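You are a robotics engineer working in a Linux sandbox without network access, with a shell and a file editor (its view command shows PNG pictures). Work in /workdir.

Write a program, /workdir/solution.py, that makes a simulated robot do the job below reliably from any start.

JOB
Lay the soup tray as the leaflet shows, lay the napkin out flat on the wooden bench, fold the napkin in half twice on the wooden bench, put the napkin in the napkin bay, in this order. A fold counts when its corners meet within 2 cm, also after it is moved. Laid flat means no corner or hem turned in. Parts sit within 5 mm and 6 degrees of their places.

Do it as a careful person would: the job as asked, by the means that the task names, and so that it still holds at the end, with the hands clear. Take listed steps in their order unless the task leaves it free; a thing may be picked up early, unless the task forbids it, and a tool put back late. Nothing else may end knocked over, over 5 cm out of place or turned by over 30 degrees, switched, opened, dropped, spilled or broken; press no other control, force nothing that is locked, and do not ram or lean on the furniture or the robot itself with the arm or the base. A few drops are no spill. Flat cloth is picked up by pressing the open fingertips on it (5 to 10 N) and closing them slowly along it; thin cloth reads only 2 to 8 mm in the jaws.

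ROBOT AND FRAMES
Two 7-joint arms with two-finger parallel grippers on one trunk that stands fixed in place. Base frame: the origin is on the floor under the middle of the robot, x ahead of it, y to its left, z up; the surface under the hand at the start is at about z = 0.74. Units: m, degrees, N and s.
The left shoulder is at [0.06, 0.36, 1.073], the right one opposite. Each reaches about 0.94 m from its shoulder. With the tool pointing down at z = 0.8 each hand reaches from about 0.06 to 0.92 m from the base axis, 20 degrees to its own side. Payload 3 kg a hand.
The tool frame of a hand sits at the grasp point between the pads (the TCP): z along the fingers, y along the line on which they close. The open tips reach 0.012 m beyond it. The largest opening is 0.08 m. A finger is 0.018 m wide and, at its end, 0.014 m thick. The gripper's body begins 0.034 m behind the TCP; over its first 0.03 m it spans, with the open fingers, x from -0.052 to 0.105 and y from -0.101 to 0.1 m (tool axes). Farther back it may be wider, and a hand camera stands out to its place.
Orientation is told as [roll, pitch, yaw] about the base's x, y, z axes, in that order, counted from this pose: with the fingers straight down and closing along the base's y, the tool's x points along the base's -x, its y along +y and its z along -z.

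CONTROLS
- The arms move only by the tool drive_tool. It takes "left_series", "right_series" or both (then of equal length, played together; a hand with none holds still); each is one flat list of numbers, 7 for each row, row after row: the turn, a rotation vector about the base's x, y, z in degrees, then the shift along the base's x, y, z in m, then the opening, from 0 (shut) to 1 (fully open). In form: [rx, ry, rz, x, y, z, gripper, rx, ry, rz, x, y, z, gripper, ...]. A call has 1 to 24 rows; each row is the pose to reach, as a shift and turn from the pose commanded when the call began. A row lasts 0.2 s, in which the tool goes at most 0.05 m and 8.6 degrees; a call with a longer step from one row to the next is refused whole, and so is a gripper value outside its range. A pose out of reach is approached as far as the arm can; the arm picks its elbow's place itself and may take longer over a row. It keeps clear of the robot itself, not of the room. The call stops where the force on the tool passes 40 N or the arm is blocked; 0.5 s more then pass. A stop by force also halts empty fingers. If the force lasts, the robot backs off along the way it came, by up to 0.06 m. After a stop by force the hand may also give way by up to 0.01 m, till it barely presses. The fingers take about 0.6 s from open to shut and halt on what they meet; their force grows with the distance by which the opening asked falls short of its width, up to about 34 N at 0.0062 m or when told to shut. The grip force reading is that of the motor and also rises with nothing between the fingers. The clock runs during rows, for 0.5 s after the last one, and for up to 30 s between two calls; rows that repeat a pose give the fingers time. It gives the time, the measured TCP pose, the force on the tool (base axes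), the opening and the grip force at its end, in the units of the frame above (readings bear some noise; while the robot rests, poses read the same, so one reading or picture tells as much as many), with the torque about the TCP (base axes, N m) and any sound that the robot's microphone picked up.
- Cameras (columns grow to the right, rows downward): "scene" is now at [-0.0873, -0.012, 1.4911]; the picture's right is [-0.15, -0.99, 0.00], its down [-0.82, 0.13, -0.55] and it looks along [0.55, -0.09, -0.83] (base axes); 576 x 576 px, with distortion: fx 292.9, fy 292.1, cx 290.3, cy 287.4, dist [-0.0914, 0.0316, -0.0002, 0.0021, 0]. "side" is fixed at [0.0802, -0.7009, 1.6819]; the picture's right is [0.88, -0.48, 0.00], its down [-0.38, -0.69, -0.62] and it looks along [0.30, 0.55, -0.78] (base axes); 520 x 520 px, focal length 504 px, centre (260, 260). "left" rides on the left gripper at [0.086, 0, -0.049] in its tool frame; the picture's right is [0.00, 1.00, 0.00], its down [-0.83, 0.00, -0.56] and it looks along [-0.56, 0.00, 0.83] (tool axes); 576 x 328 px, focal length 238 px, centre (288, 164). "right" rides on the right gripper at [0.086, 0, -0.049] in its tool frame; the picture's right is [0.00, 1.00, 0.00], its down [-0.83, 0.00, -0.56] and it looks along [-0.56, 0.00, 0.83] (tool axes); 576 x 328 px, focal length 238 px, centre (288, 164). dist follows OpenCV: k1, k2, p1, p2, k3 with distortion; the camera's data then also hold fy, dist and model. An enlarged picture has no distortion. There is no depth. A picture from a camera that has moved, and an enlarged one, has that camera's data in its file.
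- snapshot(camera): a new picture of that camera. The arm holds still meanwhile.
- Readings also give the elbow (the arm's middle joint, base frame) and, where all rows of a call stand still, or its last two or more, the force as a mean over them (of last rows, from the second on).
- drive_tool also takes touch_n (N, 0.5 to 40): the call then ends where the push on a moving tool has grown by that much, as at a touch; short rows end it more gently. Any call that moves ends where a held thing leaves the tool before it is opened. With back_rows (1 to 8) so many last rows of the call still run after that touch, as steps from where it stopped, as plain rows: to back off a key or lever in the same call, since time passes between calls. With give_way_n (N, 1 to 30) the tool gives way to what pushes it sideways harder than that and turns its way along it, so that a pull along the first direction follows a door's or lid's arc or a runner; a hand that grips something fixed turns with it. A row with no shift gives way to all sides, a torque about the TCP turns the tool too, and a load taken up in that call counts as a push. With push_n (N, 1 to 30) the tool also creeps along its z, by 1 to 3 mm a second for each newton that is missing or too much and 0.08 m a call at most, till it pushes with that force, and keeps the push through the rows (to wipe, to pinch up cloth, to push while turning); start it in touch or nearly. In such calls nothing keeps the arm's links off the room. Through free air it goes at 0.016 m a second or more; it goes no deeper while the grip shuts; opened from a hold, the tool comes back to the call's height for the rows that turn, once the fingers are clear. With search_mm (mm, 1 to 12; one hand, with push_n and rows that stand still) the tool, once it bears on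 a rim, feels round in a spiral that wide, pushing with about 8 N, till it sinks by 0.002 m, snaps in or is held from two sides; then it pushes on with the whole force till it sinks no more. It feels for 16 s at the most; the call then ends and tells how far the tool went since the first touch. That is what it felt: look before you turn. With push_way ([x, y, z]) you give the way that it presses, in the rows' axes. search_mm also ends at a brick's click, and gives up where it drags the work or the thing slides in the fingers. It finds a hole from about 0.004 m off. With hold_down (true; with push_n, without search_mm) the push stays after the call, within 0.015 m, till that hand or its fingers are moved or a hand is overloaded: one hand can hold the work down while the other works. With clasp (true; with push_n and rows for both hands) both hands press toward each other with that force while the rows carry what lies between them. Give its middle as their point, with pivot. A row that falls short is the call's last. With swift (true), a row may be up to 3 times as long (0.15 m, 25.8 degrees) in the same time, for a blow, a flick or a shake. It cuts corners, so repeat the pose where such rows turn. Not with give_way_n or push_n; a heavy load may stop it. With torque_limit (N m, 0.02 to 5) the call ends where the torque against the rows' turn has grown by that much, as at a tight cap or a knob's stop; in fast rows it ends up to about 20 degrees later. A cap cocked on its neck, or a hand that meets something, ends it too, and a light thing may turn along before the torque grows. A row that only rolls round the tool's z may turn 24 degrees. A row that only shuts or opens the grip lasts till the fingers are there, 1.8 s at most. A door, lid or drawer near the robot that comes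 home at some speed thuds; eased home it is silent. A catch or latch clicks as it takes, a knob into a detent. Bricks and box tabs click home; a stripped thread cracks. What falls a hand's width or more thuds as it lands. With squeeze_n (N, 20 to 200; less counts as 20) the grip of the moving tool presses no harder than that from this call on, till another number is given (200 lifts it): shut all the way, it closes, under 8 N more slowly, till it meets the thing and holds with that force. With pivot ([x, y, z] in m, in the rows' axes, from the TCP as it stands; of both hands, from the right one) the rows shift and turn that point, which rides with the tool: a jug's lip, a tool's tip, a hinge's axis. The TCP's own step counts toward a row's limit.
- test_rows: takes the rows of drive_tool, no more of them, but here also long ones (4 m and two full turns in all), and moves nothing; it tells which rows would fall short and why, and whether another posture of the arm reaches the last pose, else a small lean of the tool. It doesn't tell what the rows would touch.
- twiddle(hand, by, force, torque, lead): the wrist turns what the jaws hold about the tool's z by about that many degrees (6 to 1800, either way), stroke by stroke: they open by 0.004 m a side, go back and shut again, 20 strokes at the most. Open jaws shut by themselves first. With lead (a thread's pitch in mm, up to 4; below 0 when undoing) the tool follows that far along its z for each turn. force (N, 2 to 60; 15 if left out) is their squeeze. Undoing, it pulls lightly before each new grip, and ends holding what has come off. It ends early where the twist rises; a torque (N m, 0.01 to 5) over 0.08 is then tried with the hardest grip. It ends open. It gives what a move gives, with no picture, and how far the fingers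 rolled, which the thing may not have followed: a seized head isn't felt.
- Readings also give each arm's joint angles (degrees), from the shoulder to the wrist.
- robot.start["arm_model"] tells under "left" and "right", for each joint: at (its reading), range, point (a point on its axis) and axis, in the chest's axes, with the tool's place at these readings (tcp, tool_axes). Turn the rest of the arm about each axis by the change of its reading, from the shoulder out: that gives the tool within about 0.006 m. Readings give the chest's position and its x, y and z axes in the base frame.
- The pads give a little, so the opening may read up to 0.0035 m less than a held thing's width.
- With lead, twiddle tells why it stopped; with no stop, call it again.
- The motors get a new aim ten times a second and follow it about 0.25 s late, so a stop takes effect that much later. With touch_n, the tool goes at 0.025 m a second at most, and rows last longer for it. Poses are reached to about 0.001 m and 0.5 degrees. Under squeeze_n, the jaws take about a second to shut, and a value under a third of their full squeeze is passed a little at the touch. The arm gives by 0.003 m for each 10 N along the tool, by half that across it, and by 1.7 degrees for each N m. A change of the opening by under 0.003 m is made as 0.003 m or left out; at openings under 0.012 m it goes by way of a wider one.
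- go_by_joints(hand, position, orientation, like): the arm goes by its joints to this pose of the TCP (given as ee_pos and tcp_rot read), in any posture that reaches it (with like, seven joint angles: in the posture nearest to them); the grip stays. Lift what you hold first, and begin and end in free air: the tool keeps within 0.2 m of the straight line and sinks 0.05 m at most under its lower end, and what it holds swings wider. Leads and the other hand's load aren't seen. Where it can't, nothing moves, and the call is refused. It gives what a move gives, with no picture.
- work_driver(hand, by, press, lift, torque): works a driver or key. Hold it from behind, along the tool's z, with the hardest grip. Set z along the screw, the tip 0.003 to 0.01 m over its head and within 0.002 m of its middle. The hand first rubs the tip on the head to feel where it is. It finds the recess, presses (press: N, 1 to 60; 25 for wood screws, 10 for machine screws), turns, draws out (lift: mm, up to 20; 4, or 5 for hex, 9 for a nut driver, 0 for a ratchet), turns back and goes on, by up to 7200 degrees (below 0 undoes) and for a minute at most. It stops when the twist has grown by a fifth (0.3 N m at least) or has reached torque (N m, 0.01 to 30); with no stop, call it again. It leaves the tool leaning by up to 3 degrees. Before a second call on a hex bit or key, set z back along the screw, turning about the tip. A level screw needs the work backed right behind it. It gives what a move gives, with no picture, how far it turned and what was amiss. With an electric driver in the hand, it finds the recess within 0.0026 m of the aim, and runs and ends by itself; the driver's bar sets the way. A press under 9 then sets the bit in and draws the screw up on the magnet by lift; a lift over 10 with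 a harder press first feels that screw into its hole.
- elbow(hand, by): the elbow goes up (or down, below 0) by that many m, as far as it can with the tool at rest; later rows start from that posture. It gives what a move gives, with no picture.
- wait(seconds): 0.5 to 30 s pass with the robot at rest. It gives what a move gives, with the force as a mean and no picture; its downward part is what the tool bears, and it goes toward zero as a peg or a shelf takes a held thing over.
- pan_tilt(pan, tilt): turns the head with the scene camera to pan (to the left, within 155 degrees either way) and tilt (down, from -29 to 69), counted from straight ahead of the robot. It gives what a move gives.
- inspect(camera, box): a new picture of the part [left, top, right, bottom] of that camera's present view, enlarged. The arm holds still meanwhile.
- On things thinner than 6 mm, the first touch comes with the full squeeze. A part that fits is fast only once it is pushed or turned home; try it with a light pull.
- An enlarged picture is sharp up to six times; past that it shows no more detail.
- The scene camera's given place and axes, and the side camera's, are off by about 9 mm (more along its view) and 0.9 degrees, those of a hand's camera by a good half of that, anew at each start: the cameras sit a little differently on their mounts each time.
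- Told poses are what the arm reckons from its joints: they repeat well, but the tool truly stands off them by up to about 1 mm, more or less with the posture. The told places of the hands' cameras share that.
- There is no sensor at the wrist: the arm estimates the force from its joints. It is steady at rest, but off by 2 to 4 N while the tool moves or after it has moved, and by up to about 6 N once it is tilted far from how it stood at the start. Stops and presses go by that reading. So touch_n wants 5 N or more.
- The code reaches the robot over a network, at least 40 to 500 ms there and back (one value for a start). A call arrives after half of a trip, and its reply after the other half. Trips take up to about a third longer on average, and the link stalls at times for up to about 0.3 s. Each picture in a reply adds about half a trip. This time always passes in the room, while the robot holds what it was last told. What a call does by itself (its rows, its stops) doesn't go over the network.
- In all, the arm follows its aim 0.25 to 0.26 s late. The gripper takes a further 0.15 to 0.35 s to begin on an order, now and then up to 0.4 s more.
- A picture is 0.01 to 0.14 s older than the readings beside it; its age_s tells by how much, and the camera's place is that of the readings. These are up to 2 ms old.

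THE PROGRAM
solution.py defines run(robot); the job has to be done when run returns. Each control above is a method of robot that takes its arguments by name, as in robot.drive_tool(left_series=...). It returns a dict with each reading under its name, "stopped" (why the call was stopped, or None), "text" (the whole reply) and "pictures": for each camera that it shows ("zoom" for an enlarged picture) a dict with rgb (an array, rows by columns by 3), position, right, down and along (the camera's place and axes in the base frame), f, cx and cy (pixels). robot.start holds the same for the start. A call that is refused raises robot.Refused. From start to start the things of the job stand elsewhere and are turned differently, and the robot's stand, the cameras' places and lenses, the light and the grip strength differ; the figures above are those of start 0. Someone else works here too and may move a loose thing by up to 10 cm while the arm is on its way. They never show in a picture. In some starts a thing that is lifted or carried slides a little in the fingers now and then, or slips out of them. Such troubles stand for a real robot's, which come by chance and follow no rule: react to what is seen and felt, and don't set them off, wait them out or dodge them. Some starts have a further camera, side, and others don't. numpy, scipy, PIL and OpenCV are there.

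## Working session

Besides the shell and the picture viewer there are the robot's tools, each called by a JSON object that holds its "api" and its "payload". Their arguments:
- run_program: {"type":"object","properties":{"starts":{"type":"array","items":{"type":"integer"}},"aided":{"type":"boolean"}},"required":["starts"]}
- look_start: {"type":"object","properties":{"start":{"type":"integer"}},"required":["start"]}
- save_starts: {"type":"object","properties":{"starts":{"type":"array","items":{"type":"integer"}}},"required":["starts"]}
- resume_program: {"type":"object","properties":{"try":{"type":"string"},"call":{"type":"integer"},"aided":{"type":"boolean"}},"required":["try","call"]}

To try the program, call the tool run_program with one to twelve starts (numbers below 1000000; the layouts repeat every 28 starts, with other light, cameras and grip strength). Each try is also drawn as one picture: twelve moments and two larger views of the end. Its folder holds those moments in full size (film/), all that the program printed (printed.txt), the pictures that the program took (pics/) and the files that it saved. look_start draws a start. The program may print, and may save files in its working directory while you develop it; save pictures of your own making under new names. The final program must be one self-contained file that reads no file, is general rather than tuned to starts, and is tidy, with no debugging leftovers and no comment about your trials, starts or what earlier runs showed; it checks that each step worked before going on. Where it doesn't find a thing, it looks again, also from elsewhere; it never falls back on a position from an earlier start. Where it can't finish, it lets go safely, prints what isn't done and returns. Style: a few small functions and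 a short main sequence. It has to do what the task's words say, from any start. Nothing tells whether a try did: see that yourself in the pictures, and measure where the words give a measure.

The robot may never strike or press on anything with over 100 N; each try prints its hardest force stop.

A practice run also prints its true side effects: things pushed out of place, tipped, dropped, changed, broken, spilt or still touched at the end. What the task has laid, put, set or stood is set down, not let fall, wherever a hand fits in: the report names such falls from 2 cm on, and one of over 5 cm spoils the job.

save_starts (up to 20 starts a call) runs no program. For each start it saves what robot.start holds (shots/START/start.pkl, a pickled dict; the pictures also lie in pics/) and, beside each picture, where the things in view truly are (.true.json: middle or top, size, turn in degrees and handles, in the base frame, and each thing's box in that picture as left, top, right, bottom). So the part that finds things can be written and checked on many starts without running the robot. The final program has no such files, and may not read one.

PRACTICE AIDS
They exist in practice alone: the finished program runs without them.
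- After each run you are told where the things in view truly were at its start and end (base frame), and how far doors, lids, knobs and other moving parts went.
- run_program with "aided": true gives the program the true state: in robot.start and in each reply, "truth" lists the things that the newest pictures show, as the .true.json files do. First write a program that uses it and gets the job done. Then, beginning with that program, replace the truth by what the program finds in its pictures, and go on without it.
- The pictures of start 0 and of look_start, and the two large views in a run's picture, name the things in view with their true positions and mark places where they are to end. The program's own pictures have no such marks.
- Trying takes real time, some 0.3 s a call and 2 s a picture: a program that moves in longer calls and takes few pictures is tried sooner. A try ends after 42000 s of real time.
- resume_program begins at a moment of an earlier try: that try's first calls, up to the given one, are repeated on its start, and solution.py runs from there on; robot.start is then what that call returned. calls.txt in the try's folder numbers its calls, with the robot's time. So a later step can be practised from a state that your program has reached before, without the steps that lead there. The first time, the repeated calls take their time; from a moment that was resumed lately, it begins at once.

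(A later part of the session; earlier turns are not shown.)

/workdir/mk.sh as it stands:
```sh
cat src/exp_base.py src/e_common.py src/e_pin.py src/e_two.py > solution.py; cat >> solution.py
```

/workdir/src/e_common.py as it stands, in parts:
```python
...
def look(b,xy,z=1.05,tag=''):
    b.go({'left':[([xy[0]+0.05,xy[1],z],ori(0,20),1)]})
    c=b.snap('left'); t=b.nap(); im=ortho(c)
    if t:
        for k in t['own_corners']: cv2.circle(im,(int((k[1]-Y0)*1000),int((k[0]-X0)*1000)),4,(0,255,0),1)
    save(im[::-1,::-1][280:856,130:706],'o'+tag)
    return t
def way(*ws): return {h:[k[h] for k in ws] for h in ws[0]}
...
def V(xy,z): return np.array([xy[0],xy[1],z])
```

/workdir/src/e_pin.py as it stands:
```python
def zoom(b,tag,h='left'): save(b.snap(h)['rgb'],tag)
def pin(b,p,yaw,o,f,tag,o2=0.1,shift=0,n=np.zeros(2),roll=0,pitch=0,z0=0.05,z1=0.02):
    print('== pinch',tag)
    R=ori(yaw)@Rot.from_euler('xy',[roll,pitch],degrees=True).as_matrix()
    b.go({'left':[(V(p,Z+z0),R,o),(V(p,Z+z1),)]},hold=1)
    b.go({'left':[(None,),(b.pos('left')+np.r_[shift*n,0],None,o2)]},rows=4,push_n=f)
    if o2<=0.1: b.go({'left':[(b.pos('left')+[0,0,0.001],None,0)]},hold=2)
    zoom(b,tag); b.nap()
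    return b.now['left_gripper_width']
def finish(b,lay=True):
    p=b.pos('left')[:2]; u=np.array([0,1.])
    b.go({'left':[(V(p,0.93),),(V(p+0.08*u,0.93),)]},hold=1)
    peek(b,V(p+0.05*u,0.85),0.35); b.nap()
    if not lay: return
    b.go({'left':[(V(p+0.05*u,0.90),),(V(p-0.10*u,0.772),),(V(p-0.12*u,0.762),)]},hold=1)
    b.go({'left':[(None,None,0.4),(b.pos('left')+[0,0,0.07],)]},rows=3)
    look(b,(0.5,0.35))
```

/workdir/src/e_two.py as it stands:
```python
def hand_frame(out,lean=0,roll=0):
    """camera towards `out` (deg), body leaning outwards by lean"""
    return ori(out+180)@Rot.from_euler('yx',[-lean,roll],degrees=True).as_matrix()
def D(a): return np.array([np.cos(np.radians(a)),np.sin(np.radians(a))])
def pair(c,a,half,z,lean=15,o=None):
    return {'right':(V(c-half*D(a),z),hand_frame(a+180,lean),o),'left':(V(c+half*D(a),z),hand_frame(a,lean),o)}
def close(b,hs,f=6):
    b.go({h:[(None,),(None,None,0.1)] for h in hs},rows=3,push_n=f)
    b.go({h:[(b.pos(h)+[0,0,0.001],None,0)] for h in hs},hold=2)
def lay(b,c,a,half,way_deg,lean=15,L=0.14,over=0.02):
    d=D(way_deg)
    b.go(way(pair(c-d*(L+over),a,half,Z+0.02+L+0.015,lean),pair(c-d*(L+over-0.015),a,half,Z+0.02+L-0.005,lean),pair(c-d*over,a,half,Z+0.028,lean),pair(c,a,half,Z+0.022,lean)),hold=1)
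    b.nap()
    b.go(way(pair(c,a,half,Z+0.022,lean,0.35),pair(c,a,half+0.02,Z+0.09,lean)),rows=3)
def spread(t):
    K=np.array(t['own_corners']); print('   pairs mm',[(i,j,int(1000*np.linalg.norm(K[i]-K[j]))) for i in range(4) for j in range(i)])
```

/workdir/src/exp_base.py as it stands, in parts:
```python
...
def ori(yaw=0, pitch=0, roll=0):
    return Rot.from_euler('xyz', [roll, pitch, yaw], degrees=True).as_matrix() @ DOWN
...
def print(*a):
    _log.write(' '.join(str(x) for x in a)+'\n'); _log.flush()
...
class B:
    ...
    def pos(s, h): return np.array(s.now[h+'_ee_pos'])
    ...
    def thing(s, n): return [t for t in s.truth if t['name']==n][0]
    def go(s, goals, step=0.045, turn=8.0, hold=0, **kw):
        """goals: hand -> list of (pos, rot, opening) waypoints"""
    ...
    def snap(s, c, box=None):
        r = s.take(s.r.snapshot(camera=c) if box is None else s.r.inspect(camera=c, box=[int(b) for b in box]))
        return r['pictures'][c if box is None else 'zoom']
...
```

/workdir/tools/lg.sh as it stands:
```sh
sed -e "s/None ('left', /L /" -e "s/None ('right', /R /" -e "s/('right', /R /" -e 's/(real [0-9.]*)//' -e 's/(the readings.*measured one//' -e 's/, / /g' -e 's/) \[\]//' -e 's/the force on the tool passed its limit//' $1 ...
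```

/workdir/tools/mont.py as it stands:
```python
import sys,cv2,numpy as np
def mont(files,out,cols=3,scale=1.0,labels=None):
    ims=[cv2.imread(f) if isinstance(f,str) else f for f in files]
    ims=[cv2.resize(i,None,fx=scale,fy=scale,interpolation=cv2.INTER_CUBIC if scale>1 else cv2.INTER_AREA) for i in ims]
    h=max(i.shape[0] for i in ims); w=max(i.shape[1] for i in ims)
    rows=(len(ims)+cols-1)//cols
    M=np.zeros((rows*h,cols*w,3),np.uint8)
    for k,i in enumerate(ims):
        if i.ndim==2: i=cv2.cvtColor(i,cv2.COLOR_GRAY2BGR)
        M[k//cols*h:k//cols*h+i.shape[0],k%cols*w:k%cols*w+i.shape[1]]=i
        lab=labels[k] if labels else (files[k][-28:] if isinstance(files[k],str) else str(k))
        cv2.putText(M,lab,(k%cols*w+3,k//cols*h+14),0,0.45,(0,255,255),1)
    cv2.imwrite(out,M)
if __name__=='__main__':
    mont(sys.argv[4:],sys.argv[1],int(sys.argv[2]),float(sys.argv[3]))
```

View /workdir/view/a.png

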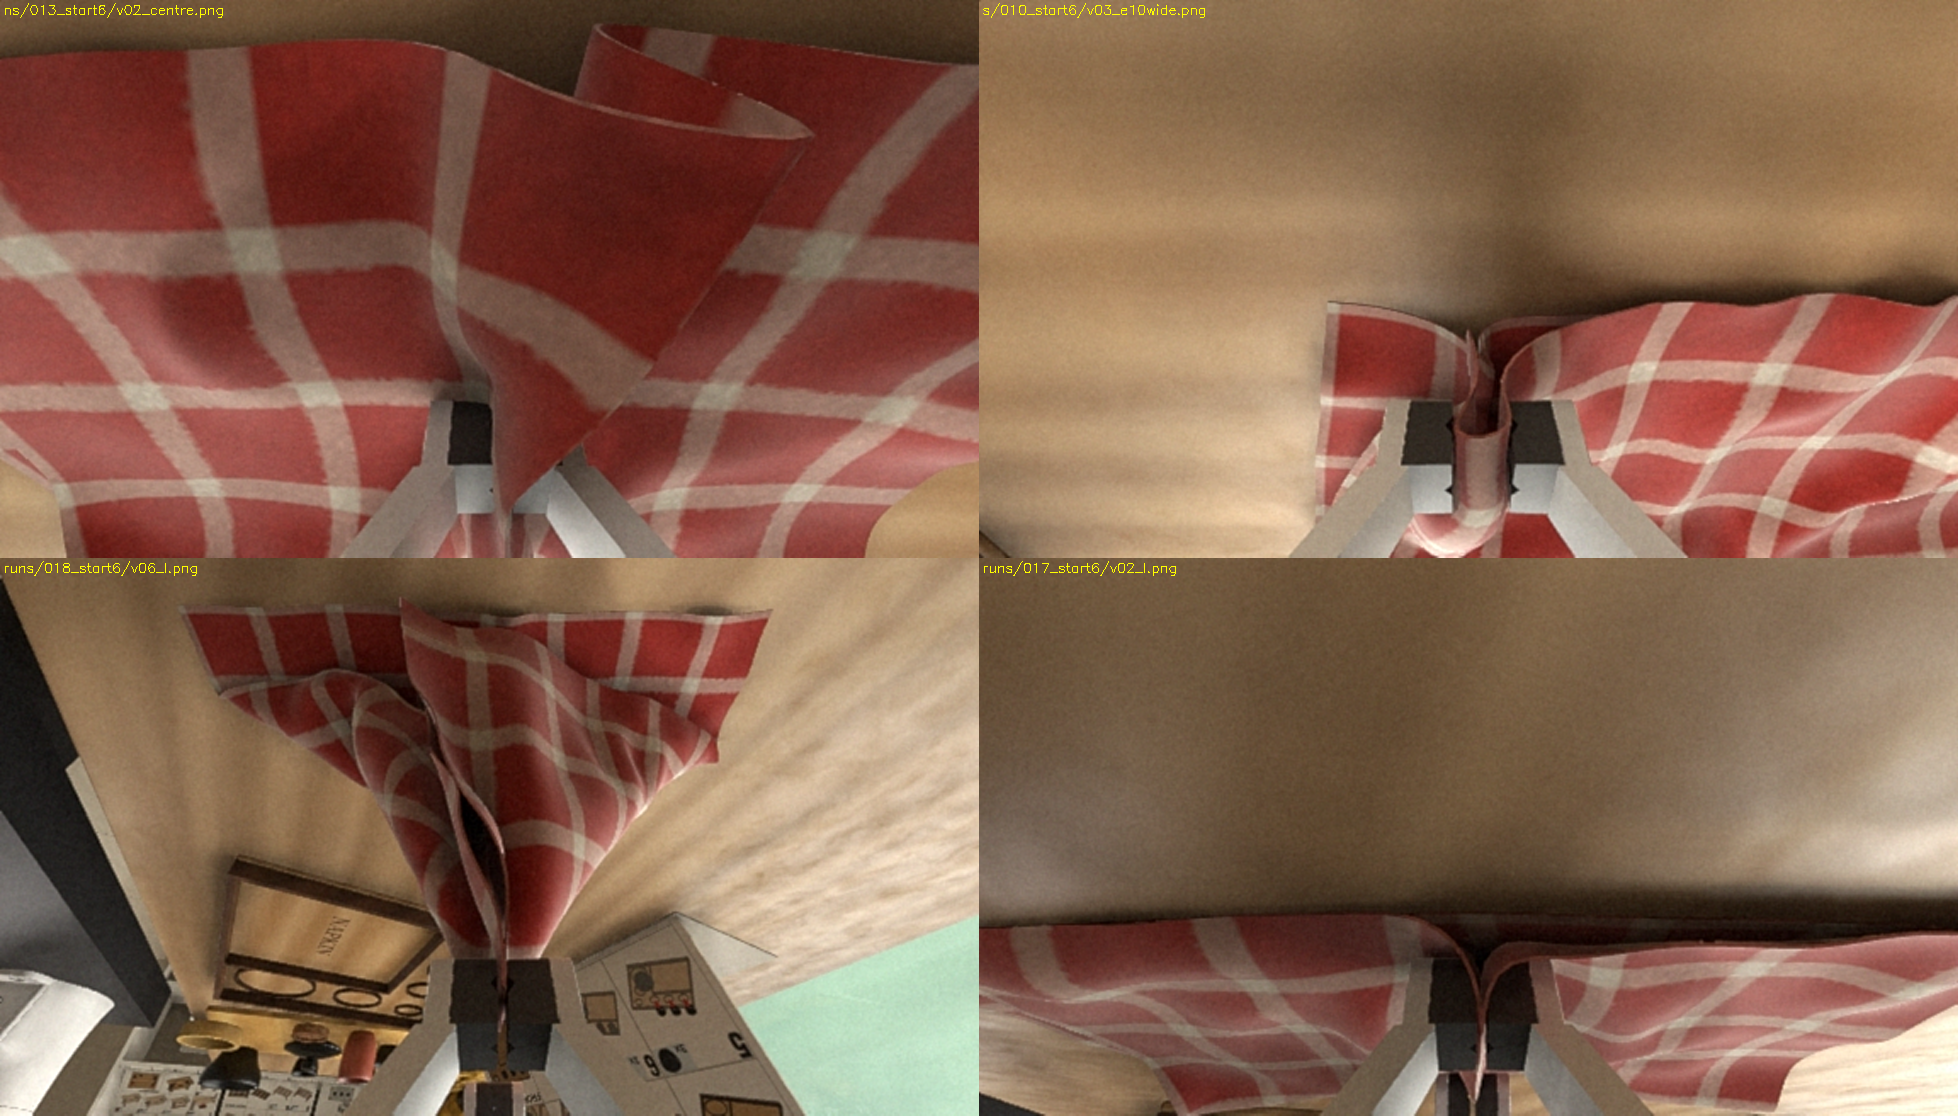

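```bash
cd /workdir
bash mk.sh <<'E'
def rel(b,a):
    b.snap('left'); K=np.array(b.thing('napkin')['own_corners'])[:,:2]*1000
    print('   along',(K@D(a)).round(1),'across',(K@D(a-90)).round(1)); return K/1000
def run(robot):
    b=B(robot); a=110; K=rel(b,a)
    e=K.mean(0); c=e-0.075*D(a); R=hand_frame(a,0)
    b.go({'left':[(V(c,Z+0.06),R,1),(V(c,Z+0.018),)]},hold=1)
    b.go({'left':[(None,),(b.pos('left')-V(0.010*D(a),0),)]},rows=4,push_n=4); rel(b,a)
    b.go({'left':[(b.pos('left')+[0,0,0.03],)]}); rel(b,a)
    b.go({'left':[(V(c,Z+0.018),)]},hold=1)
    b.go({'left':[(None,),(b.pos('left')+V(0.010*D(a),0),)]},rows=4,push_n=4); rel(b,a)
    b.go({'left':[(b.pos('left')+[0,0,0.03],)]}); K=rel(b,a)
    e=K.mean(0); R=hand_frame(a,15)
    b.go({'left':[(V(e+0.015*D(a),Z+0.04),R,0.55),(V(e+0.015*D(a),Z+0.018),)]},hold=1)
    zoom(b,'before')
    b.go({'left':[(None,),(b.pos('left')-V(0.014*D(a),0),)]},rows=4,push_n=3); rel(b,a); zoom(b,'p1')
    b.go({'left':[(b.pos('left')-V(0.006*D(a),0),)]},rows=3,push_n=3); rel(b,a); zoom(b,'p2')
    b.go({'left':[(b.pos('left')+[0,0,0.03],)]}); rel(b,a)
    look(b,(0.42,0.33))
E
```

```text
(no output)
```

{"api": "resume_program", "payload": {"try": "016_start6", "call": 50, "aided": true}}

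```text
start 6: the program ran to its end; ended at 136 s after 23 calls; force stops 0; side effects: none; picture: runs/019_start6/film.png
truly, at the start (base frame, m): soup tray middle [0.454, -0.077, 0.751], turned -97.0 degrees; straw bowl stand middle [0.269, -0.413, 0.762], turned -96.0 degrees; clay soup bowl middle [0.304, -0.546, 0.781], turned -171.0 degrees; soup bowl lid middle [0.432, -0.456, 0.771], turned -88.0 degrees; sauce dish middle [0.563, -0.413, 0.767], turned -88.0 degrees; sauce dish middle [0.541, -0.547, 0.767], turned -50.0 degrees; sauce dish middle [0.429, -0.552, 0.767], turned -81.0 degrees; cork coaster middle [0.42, -0.352, 0.757], turned -88.0 degrees; red clay tumbler middle [0.504, -0.349, 0.786], turned -88.0 degrees; salt shaker middle [0.664, -0.412, 0.769], turned 148.0 degrees; napkin middle [0.834, 0.411, 0.758], its own corners [[0.805, 0.379, 0.741], [0.777, 0.456, 0.78], [0.783, 0.482, 0.741], [0.909, 0.354, 0.741]], 26% lying open; wooden bench top [0.63, -0.1, 0.74], turned -90.0 degrees; napkin bay top [0.414, -0.01, 0.746], turned -97.0 degrees; tray leaflet middle [0.785, -0.052, 0.873], turned -101.0 degrees; table ware board middle [0.429, -0.438, 0.745], turned -88.0 degrees
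truly, at the end (base frame, m): soup tray middle [0.454, -0.077, 0.751], turned -97.0 degrees; straw bowl stand middle [0.269, -0.413, 0.762], turned -96.0 degrees; clay soup bowl middle [0.304, -0.546, 0.781], turned -171.0 degrees; soup bowl lid middle [0.432, -0.456, 0.771], turned -88.0 degrees; sauce dish middle [0.563, -0.413, 0.767], turned -88.0 degrees; sauce dish middle [0.541, -0.547, 0.767], turned -50.0 degrees; sauce dish middle [0.429, -0.552, 0.767], turned -81.0 degrees; cork coaster middle [0.42, -0.352, 0.757], turned -88.0 degrees; red clay tumbler middle [0.504, -0.349, 0.786], turned -88.0 degrees; salt shaker middle [0.664, -0.412, 0.769], turned 148.0 degrees; napkin middle [0.45, 0.308, 0.743], its own corners [[0.282, 0.321, 0.741], [0.29, 0.328, 0.741], [0.567, 0.428, 0.744], [0.564, 0.424, 0.741]], 50% lying open; wooden bench top [0.63, -0.1, 0.74], turned -90.0 degrees; napkin bay top [0.414, -0.01, 0.746], turned -97.0 degrees
```

```bash
cd /workdir; cd runs/019_start6; bash ../../tools/lg.sh log.txt 120; python3 ../../tools/mont.py ../../view/a.png 2 1.3 v*.png
```

```text
   along [207.2 210.7 210.1 207.4] across [372.3 383.2 679.9 675.7]
go 119.4  L [0.4501 0.306 0.7577] [0.1 -0.2 -69.9] [-0.1 1.1 -1.5] 0.0781 0.0
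go 121.6  L [0.4536 0.2971 0.7538] [0.0 -0.1 -69.9] [-0.4 1.9 2.2] 0.0781 0.0
   along [199.8 203.7 204.8 200.8] across [375.  384.9 676.9 673.3]
go 122.5  L [0.4532 0.2964 0.7829] [0.1 -0.2 -69.8] [0.5 -0.1 -2.3] 0.0781 0.0
   along [200.7 204.6 204.8 200.8] across [375.3 385.2 676.9 673.3]
go 123.6  L [0.4502 0.3064 0.7577] [0.1 -0.2 -69.8] [0.5 1.9 -0.6] 0.0781 0.0
go 125.8  L [0.4478 0.3157 0.754] [0.1 -0.2 -69.8] [0.7 -1.7 3.9] 0.0781 0.1
   along [205.5 209.4 209.5 205.8] across [373.8 383.8 681.8 677.2]
go 126.8  L [0.4461 0.3155 0.7823] [0.1 -0.2 -69.8] [0.6 0.6 -1.9] 0.0781 0.0
   along [205.5 209.4 209.5 205.8] across [373.8 383.8 681.8 677.2]
go 128.4  L [0.4219 0.3904 0.7579] [0.1 -14.8 -70.3] [-1.7 0.5 0.2] 0.0436 0.1
go 130.7  L [0.427 0.3763 0.7542] [0.0 -14.8 -70.4] [-1.4 1.7 0.0] 0.0436 0.0
   along [205.5 210.  208.9 206.1] across [373.8 385.  680.5 676.3]
go 132.1  L [0.429 0.3704 0.7542] [0.1 -14.8 -70.4] [-1.4 3.0 -0.1] 0.0436 0.0
   along [205.8 209.3 208.6 205.5] across [376.1 386.9 678.3 675. ]
go 133.1  L [0.4289 0.3703 0.7845] [0.0 -14.8 -70.3] [-0.2 -0.1 -1.9] 0.0436 0.1
   along [205.2 209.  208.3 205.5] across [374.8 384.7 679.2 675. ]
go 136.0  L [0.4698 0.3301 1.0502] [0.1 19.8 0.0] [-0.4 0.2 -1.7] 0.0801 0.0
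   napkin [[0.282 0.321 0.741] [0.29 0.328 0.741] [0.567 0.428 0.744] [0.564 0.424 0.741]] 0.5 0.759
```

View /workdir/view/a.png

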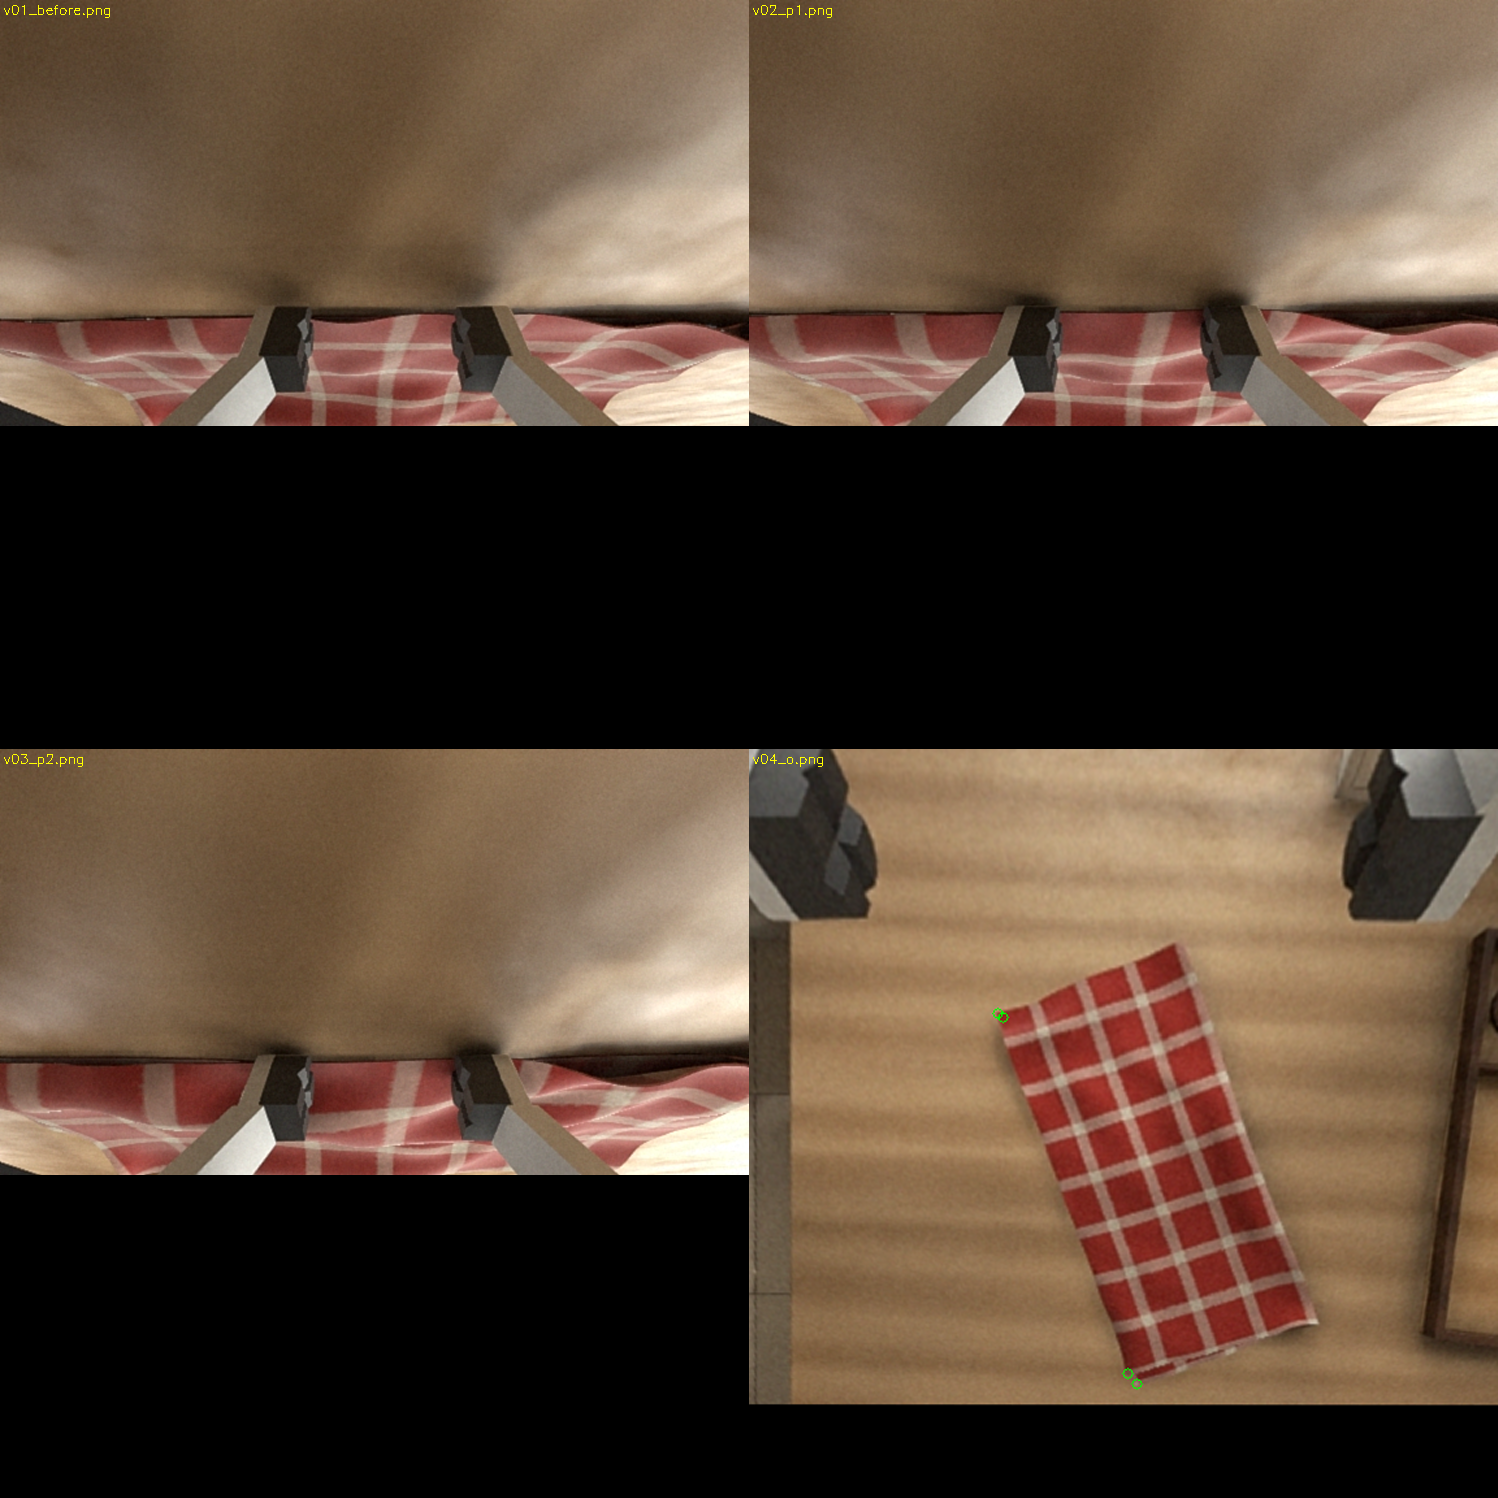

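```bash
cd /workdir
bash mk.sh <<'E'
def rel(b,a):
    b.snap('left'); K=np.array(b.thing('napkin')['own_corners'])*1000
    print('   along',(K[:,:2]@D(a)).round(1),'across',(K[:,:2]@D(a-90)).round(1),'z',K[:,2]); return K[:,:2]/1000
def run(robot):
    b=B(robot); a=110; K=rel(b,a)
    e=K.mean(0); half=0.057; c=e-(0.140-half)*D(a)
    g=pair(c,a,half+0.05,0.90,o=0.56); g['right']=g['right'][:2]+(0.93,)
    b.go(g)
    b.go(way(pair(c,a,half,Z+0.06),pair(c,a,half,Z+0.045)))
    b.go({'right':[pair(c,a,half,Z+0.022)['right']]},hold=1); zoom(b,'r','right')
    close(b,('right',)); rel(b,a); zoom(b,'r','right'); zoom(b,'l')
    b.go({'left':[pair(c,a,half,Z+0.022)['left']]},hold=1); zoom(b,'l')
    close(b,('left',)); rel(b,a); zoom(b,'l')
    half-=0.003
    b.go(pair(c,a,half,0.93),hold=1); rel(b,a); zoom(b,'l')
    lay(b,np.array([0.55,0.29]),a,half,a-90)
    b.go({'right':[([0.35,0.0,1.0],ori(60))],'left':[(b.pos('left')+[0,0.05,0.1],)]})
    t=look(b,(0.47,0.29)); spread(t); rel(b,a)
E
```

```text
(no output)
```

{"api": "resume_program", "payload": {"try": "016_start6", "call": 50, "aided": true}}

```text
start 6: the program ran to its end; ended at 151 s after 25 calls; force stops 0; side effects: none; picture: runs/020_start6/film.png
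truly, at the start (base frame, m): soup tray middle [0.454, -0.077, 0.751], turned -97.0 degrees; straw bowl stand middle [0.269, -0.413, 0.762], turned -96.0 degrees; clay soup bowl middle [0.304, -0.546, 0.781], turned -171.0 degrees; soup bowl lid middle [0.432, -0.456, 0.771], turned -88.0 degrees; sauce dish middle [0.563, -0.413, 0.767], turned -88.0 degrees; sauce dish middle [0.541, -0.547, 0.767], turned -50.0 degrees; sauce dish middle [0.429, -0.552, 0.767], turned -81.0 degrees; cork coaster middle [0.42, -0.352, 0.757], turned -88.0 degrees; red clay tumbler middle [0.504, -0.349, 0.786], turned -88.0 degrees; salt shaker middle [0.664, -0.412, 0.769], turned 148.0 degrees; napkin middle [0.834, 0.411, 0.758], its own corners [[0.805, 0.379, 0.741], [0.777, 0.456, 0.78], [0.783, 0.482, 0.741], [0.909, 0.354, 0.741]], 26% lying open; wooden bench top [0.63, -0.1, 0.74], turned -90.0 degrees; napkin bay top [0.414, -0.01, 0.746], turned -97.0 degrees; tray leaflet middle [0.785, -0.052, 0.873], turned -101.0 degrees; table ware board middle [0.429, -0.438, 0.745], turned -88.0 degrees
truly, at the end (base frame, m): soup tray middle [0.454, -0.077, 0.751], turned -97.0 degrees; straw bowl stand middle [0.269, -0.413, 0.762], turned -96.0 degrees; clay soup bowl middle [0.304, -0.546, 0.781], turned -171.0 degrees; soup bowl lid middle [0.432, -0.456, 0.771], turned -88.0 degrees; sauce dish middle [0.563, -0.413, 0.767], turned -88.0 degrees; sauce dish middle [0.541, -0.547, 0.767], turned -50.0 degrees; sauce dish middle [0.429, -0.552, 0.767], turned -81.0 degrees; cork coaster middle [0.42, -0.352, 0.757], turned -88.0 degrees; red clay tumbler middle [0.504, -0.349, 0.786], turned -88.0 degrees; salt shaker middle [0.664, -0.412, 0.769], turned 148.0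 degrees; napkin middle [0.497, 0.282, 0.744], its own corners [[0.388, 0.292, 0.741], [0.398, 0.302, 0.741], [0.428, 0.349, 0.741], [0.412, 0.336, 0.741]], 28% lying open; wooden bench top [0.63, -0.1, 0.74], turned -90.0 degrees; napkin bay top [0.414, -0.01, 0.746], turned -97.0 degrees
```

```bash
cd /workdir; cd runs/020_start6; bash ../../tools/lg.sh log.txt 170; python3 ../../tools/mont.py ../../view/a.png 4 0.8 v*.png
```

```text
   along [207.2 210.7 210.1 207.4] across [372.3 383.2 679.9 675.7] z [741. 741. 744. 741.]
go 119.2  R [0.4895 0.1985 0.8998] [0.3 -15.0 110.3] [-1.3 -1.0 -1.7] 0.0748 0.2) ('left' [0.4166 0.399 0.8994] [0.1 -14.9 -70.0] [-0.9 0.1 -1.2] 0.0451 0.0
go 121.0  R [0.4724 0.2453 0.7853] [-0.2 -14.8 110.0] [-1.8 -1.0 -0.7] 0.0748 0.0) ('left' [0.4331 0.3524 0.7852] [-0.2 -15.3 -69.9] [-0.2 0.7 1.0] 0.0451 0.1
go 122.0  R [0.4724 0.2449 0.7617] [-0.1 -15.1 109.9] [-2.8 -1.6 -0.9] 0.0748 0.1
go 128.9  R [0.4719 0.2484 0.7551] [-0.3 -15.1 110.0] [-2.0 -2.1 7.4] 0.0057 1.8
go 130.1  R [0.4721 0.2482 0.7551] [-0.3 -15.1 110.1] [-1.9 -0.6 4.7] 0.0029 23.2
   along [181.7 186.1 186.6 186.7] across [377.9 389.1 674.5 671.3] z [741. 741. 745. 741.]
go 131.4  L [0.4335 0.3527 0.7616] [0.0 -14.9 -69.9] [-1.0 0.7 0.8] 0.0451 0.0
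go 134.6  L [0.4345 0.3499 0.7559] [0.4 -14.8 -70.1] [-2.4 0.5 5.5] 0.0081 0.0
go 135.8  L [0.4348 0.3497 0.7561] [0.5 -14.7 -70.2] [-1.5 0.0 3.9] 0.0022 13.8
   along [184.2 188.9 212.5 211. ] across [379.9 393.3 649.9 648.3] z [741. 741. 745. 741.]
go 138.5  R [0.4709 0.2475 0.9272] [0.5 -14.9 109.8] [-1.4 -1.8 -1.0] 0.0026 23.2) ('left' [0.4337 0.3498 0.9294] [-0.3 -15.3 -70.0] [-1.7 0.2 -0.2] 0.0022 13.7
   along [179.1 189.9 216.6 215. ] across [531.3 519.2 548.1 538. ] z [767. 786. 795. 796.]
go 142.2  R [0.5688 0.239 0.7631] [-0.2 -15.1 110.0] [-1.8 -0.4 2.2] 0.0031 23.0) ('left' [0.5309 0.3411 0.7617] [0.0 -14.8 -69.7] [-1.5 -1.4 0.4] 0.0022 13.8
   napkin [[0.389 0.291 0.741] [0.399 0.301 0.741] [0.428 0.347 0.741] [0.412 0.334 0.741]] 0.26 0.778
go 144.8  R [0.5756 0.2206 0.828] [-0.1 -15.1 110.0] [-1.2 -1.2 -0.6] 0.0284 0.0) ('left' [0.525 0.359 0.8295] [0.0 -14.8 -70.2] [-0.1 0.2 -0.6] 0.0277 0.0
go 146.9  R [0.3496 0.0007 1.0] [-0.2 -0.2 59.9] [-0.6 -0.7 -1.1] 0.0284 0.1) ('left' [0.5258 0.4101 0.9298] [-0.1 -14.8 -70.1] [-1.4 -0.2 -2.2] 0.0277 0.1
go 150.2  L [0.5195 0.2904 1.0493] [0.1 19.6 0.0] [-0.5 0.0 -0.7] 0.0796 0.0
   napkin [[0.388 0.292 0.741] [0.398 0.302 0.741] [0.428 0.349 0.741] [0.412 0.336 0.741]] 0.28 0.767
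   pairs mm [(1 0 14) (2 0 69) (2 1 55) (3 0 50) (3 1 36) (3 2 20)]
   along [141.7 147.7 181.6 174.8] across [464.5 477.3 521.6 502.1] z [741. 741. 741. 741.]
```

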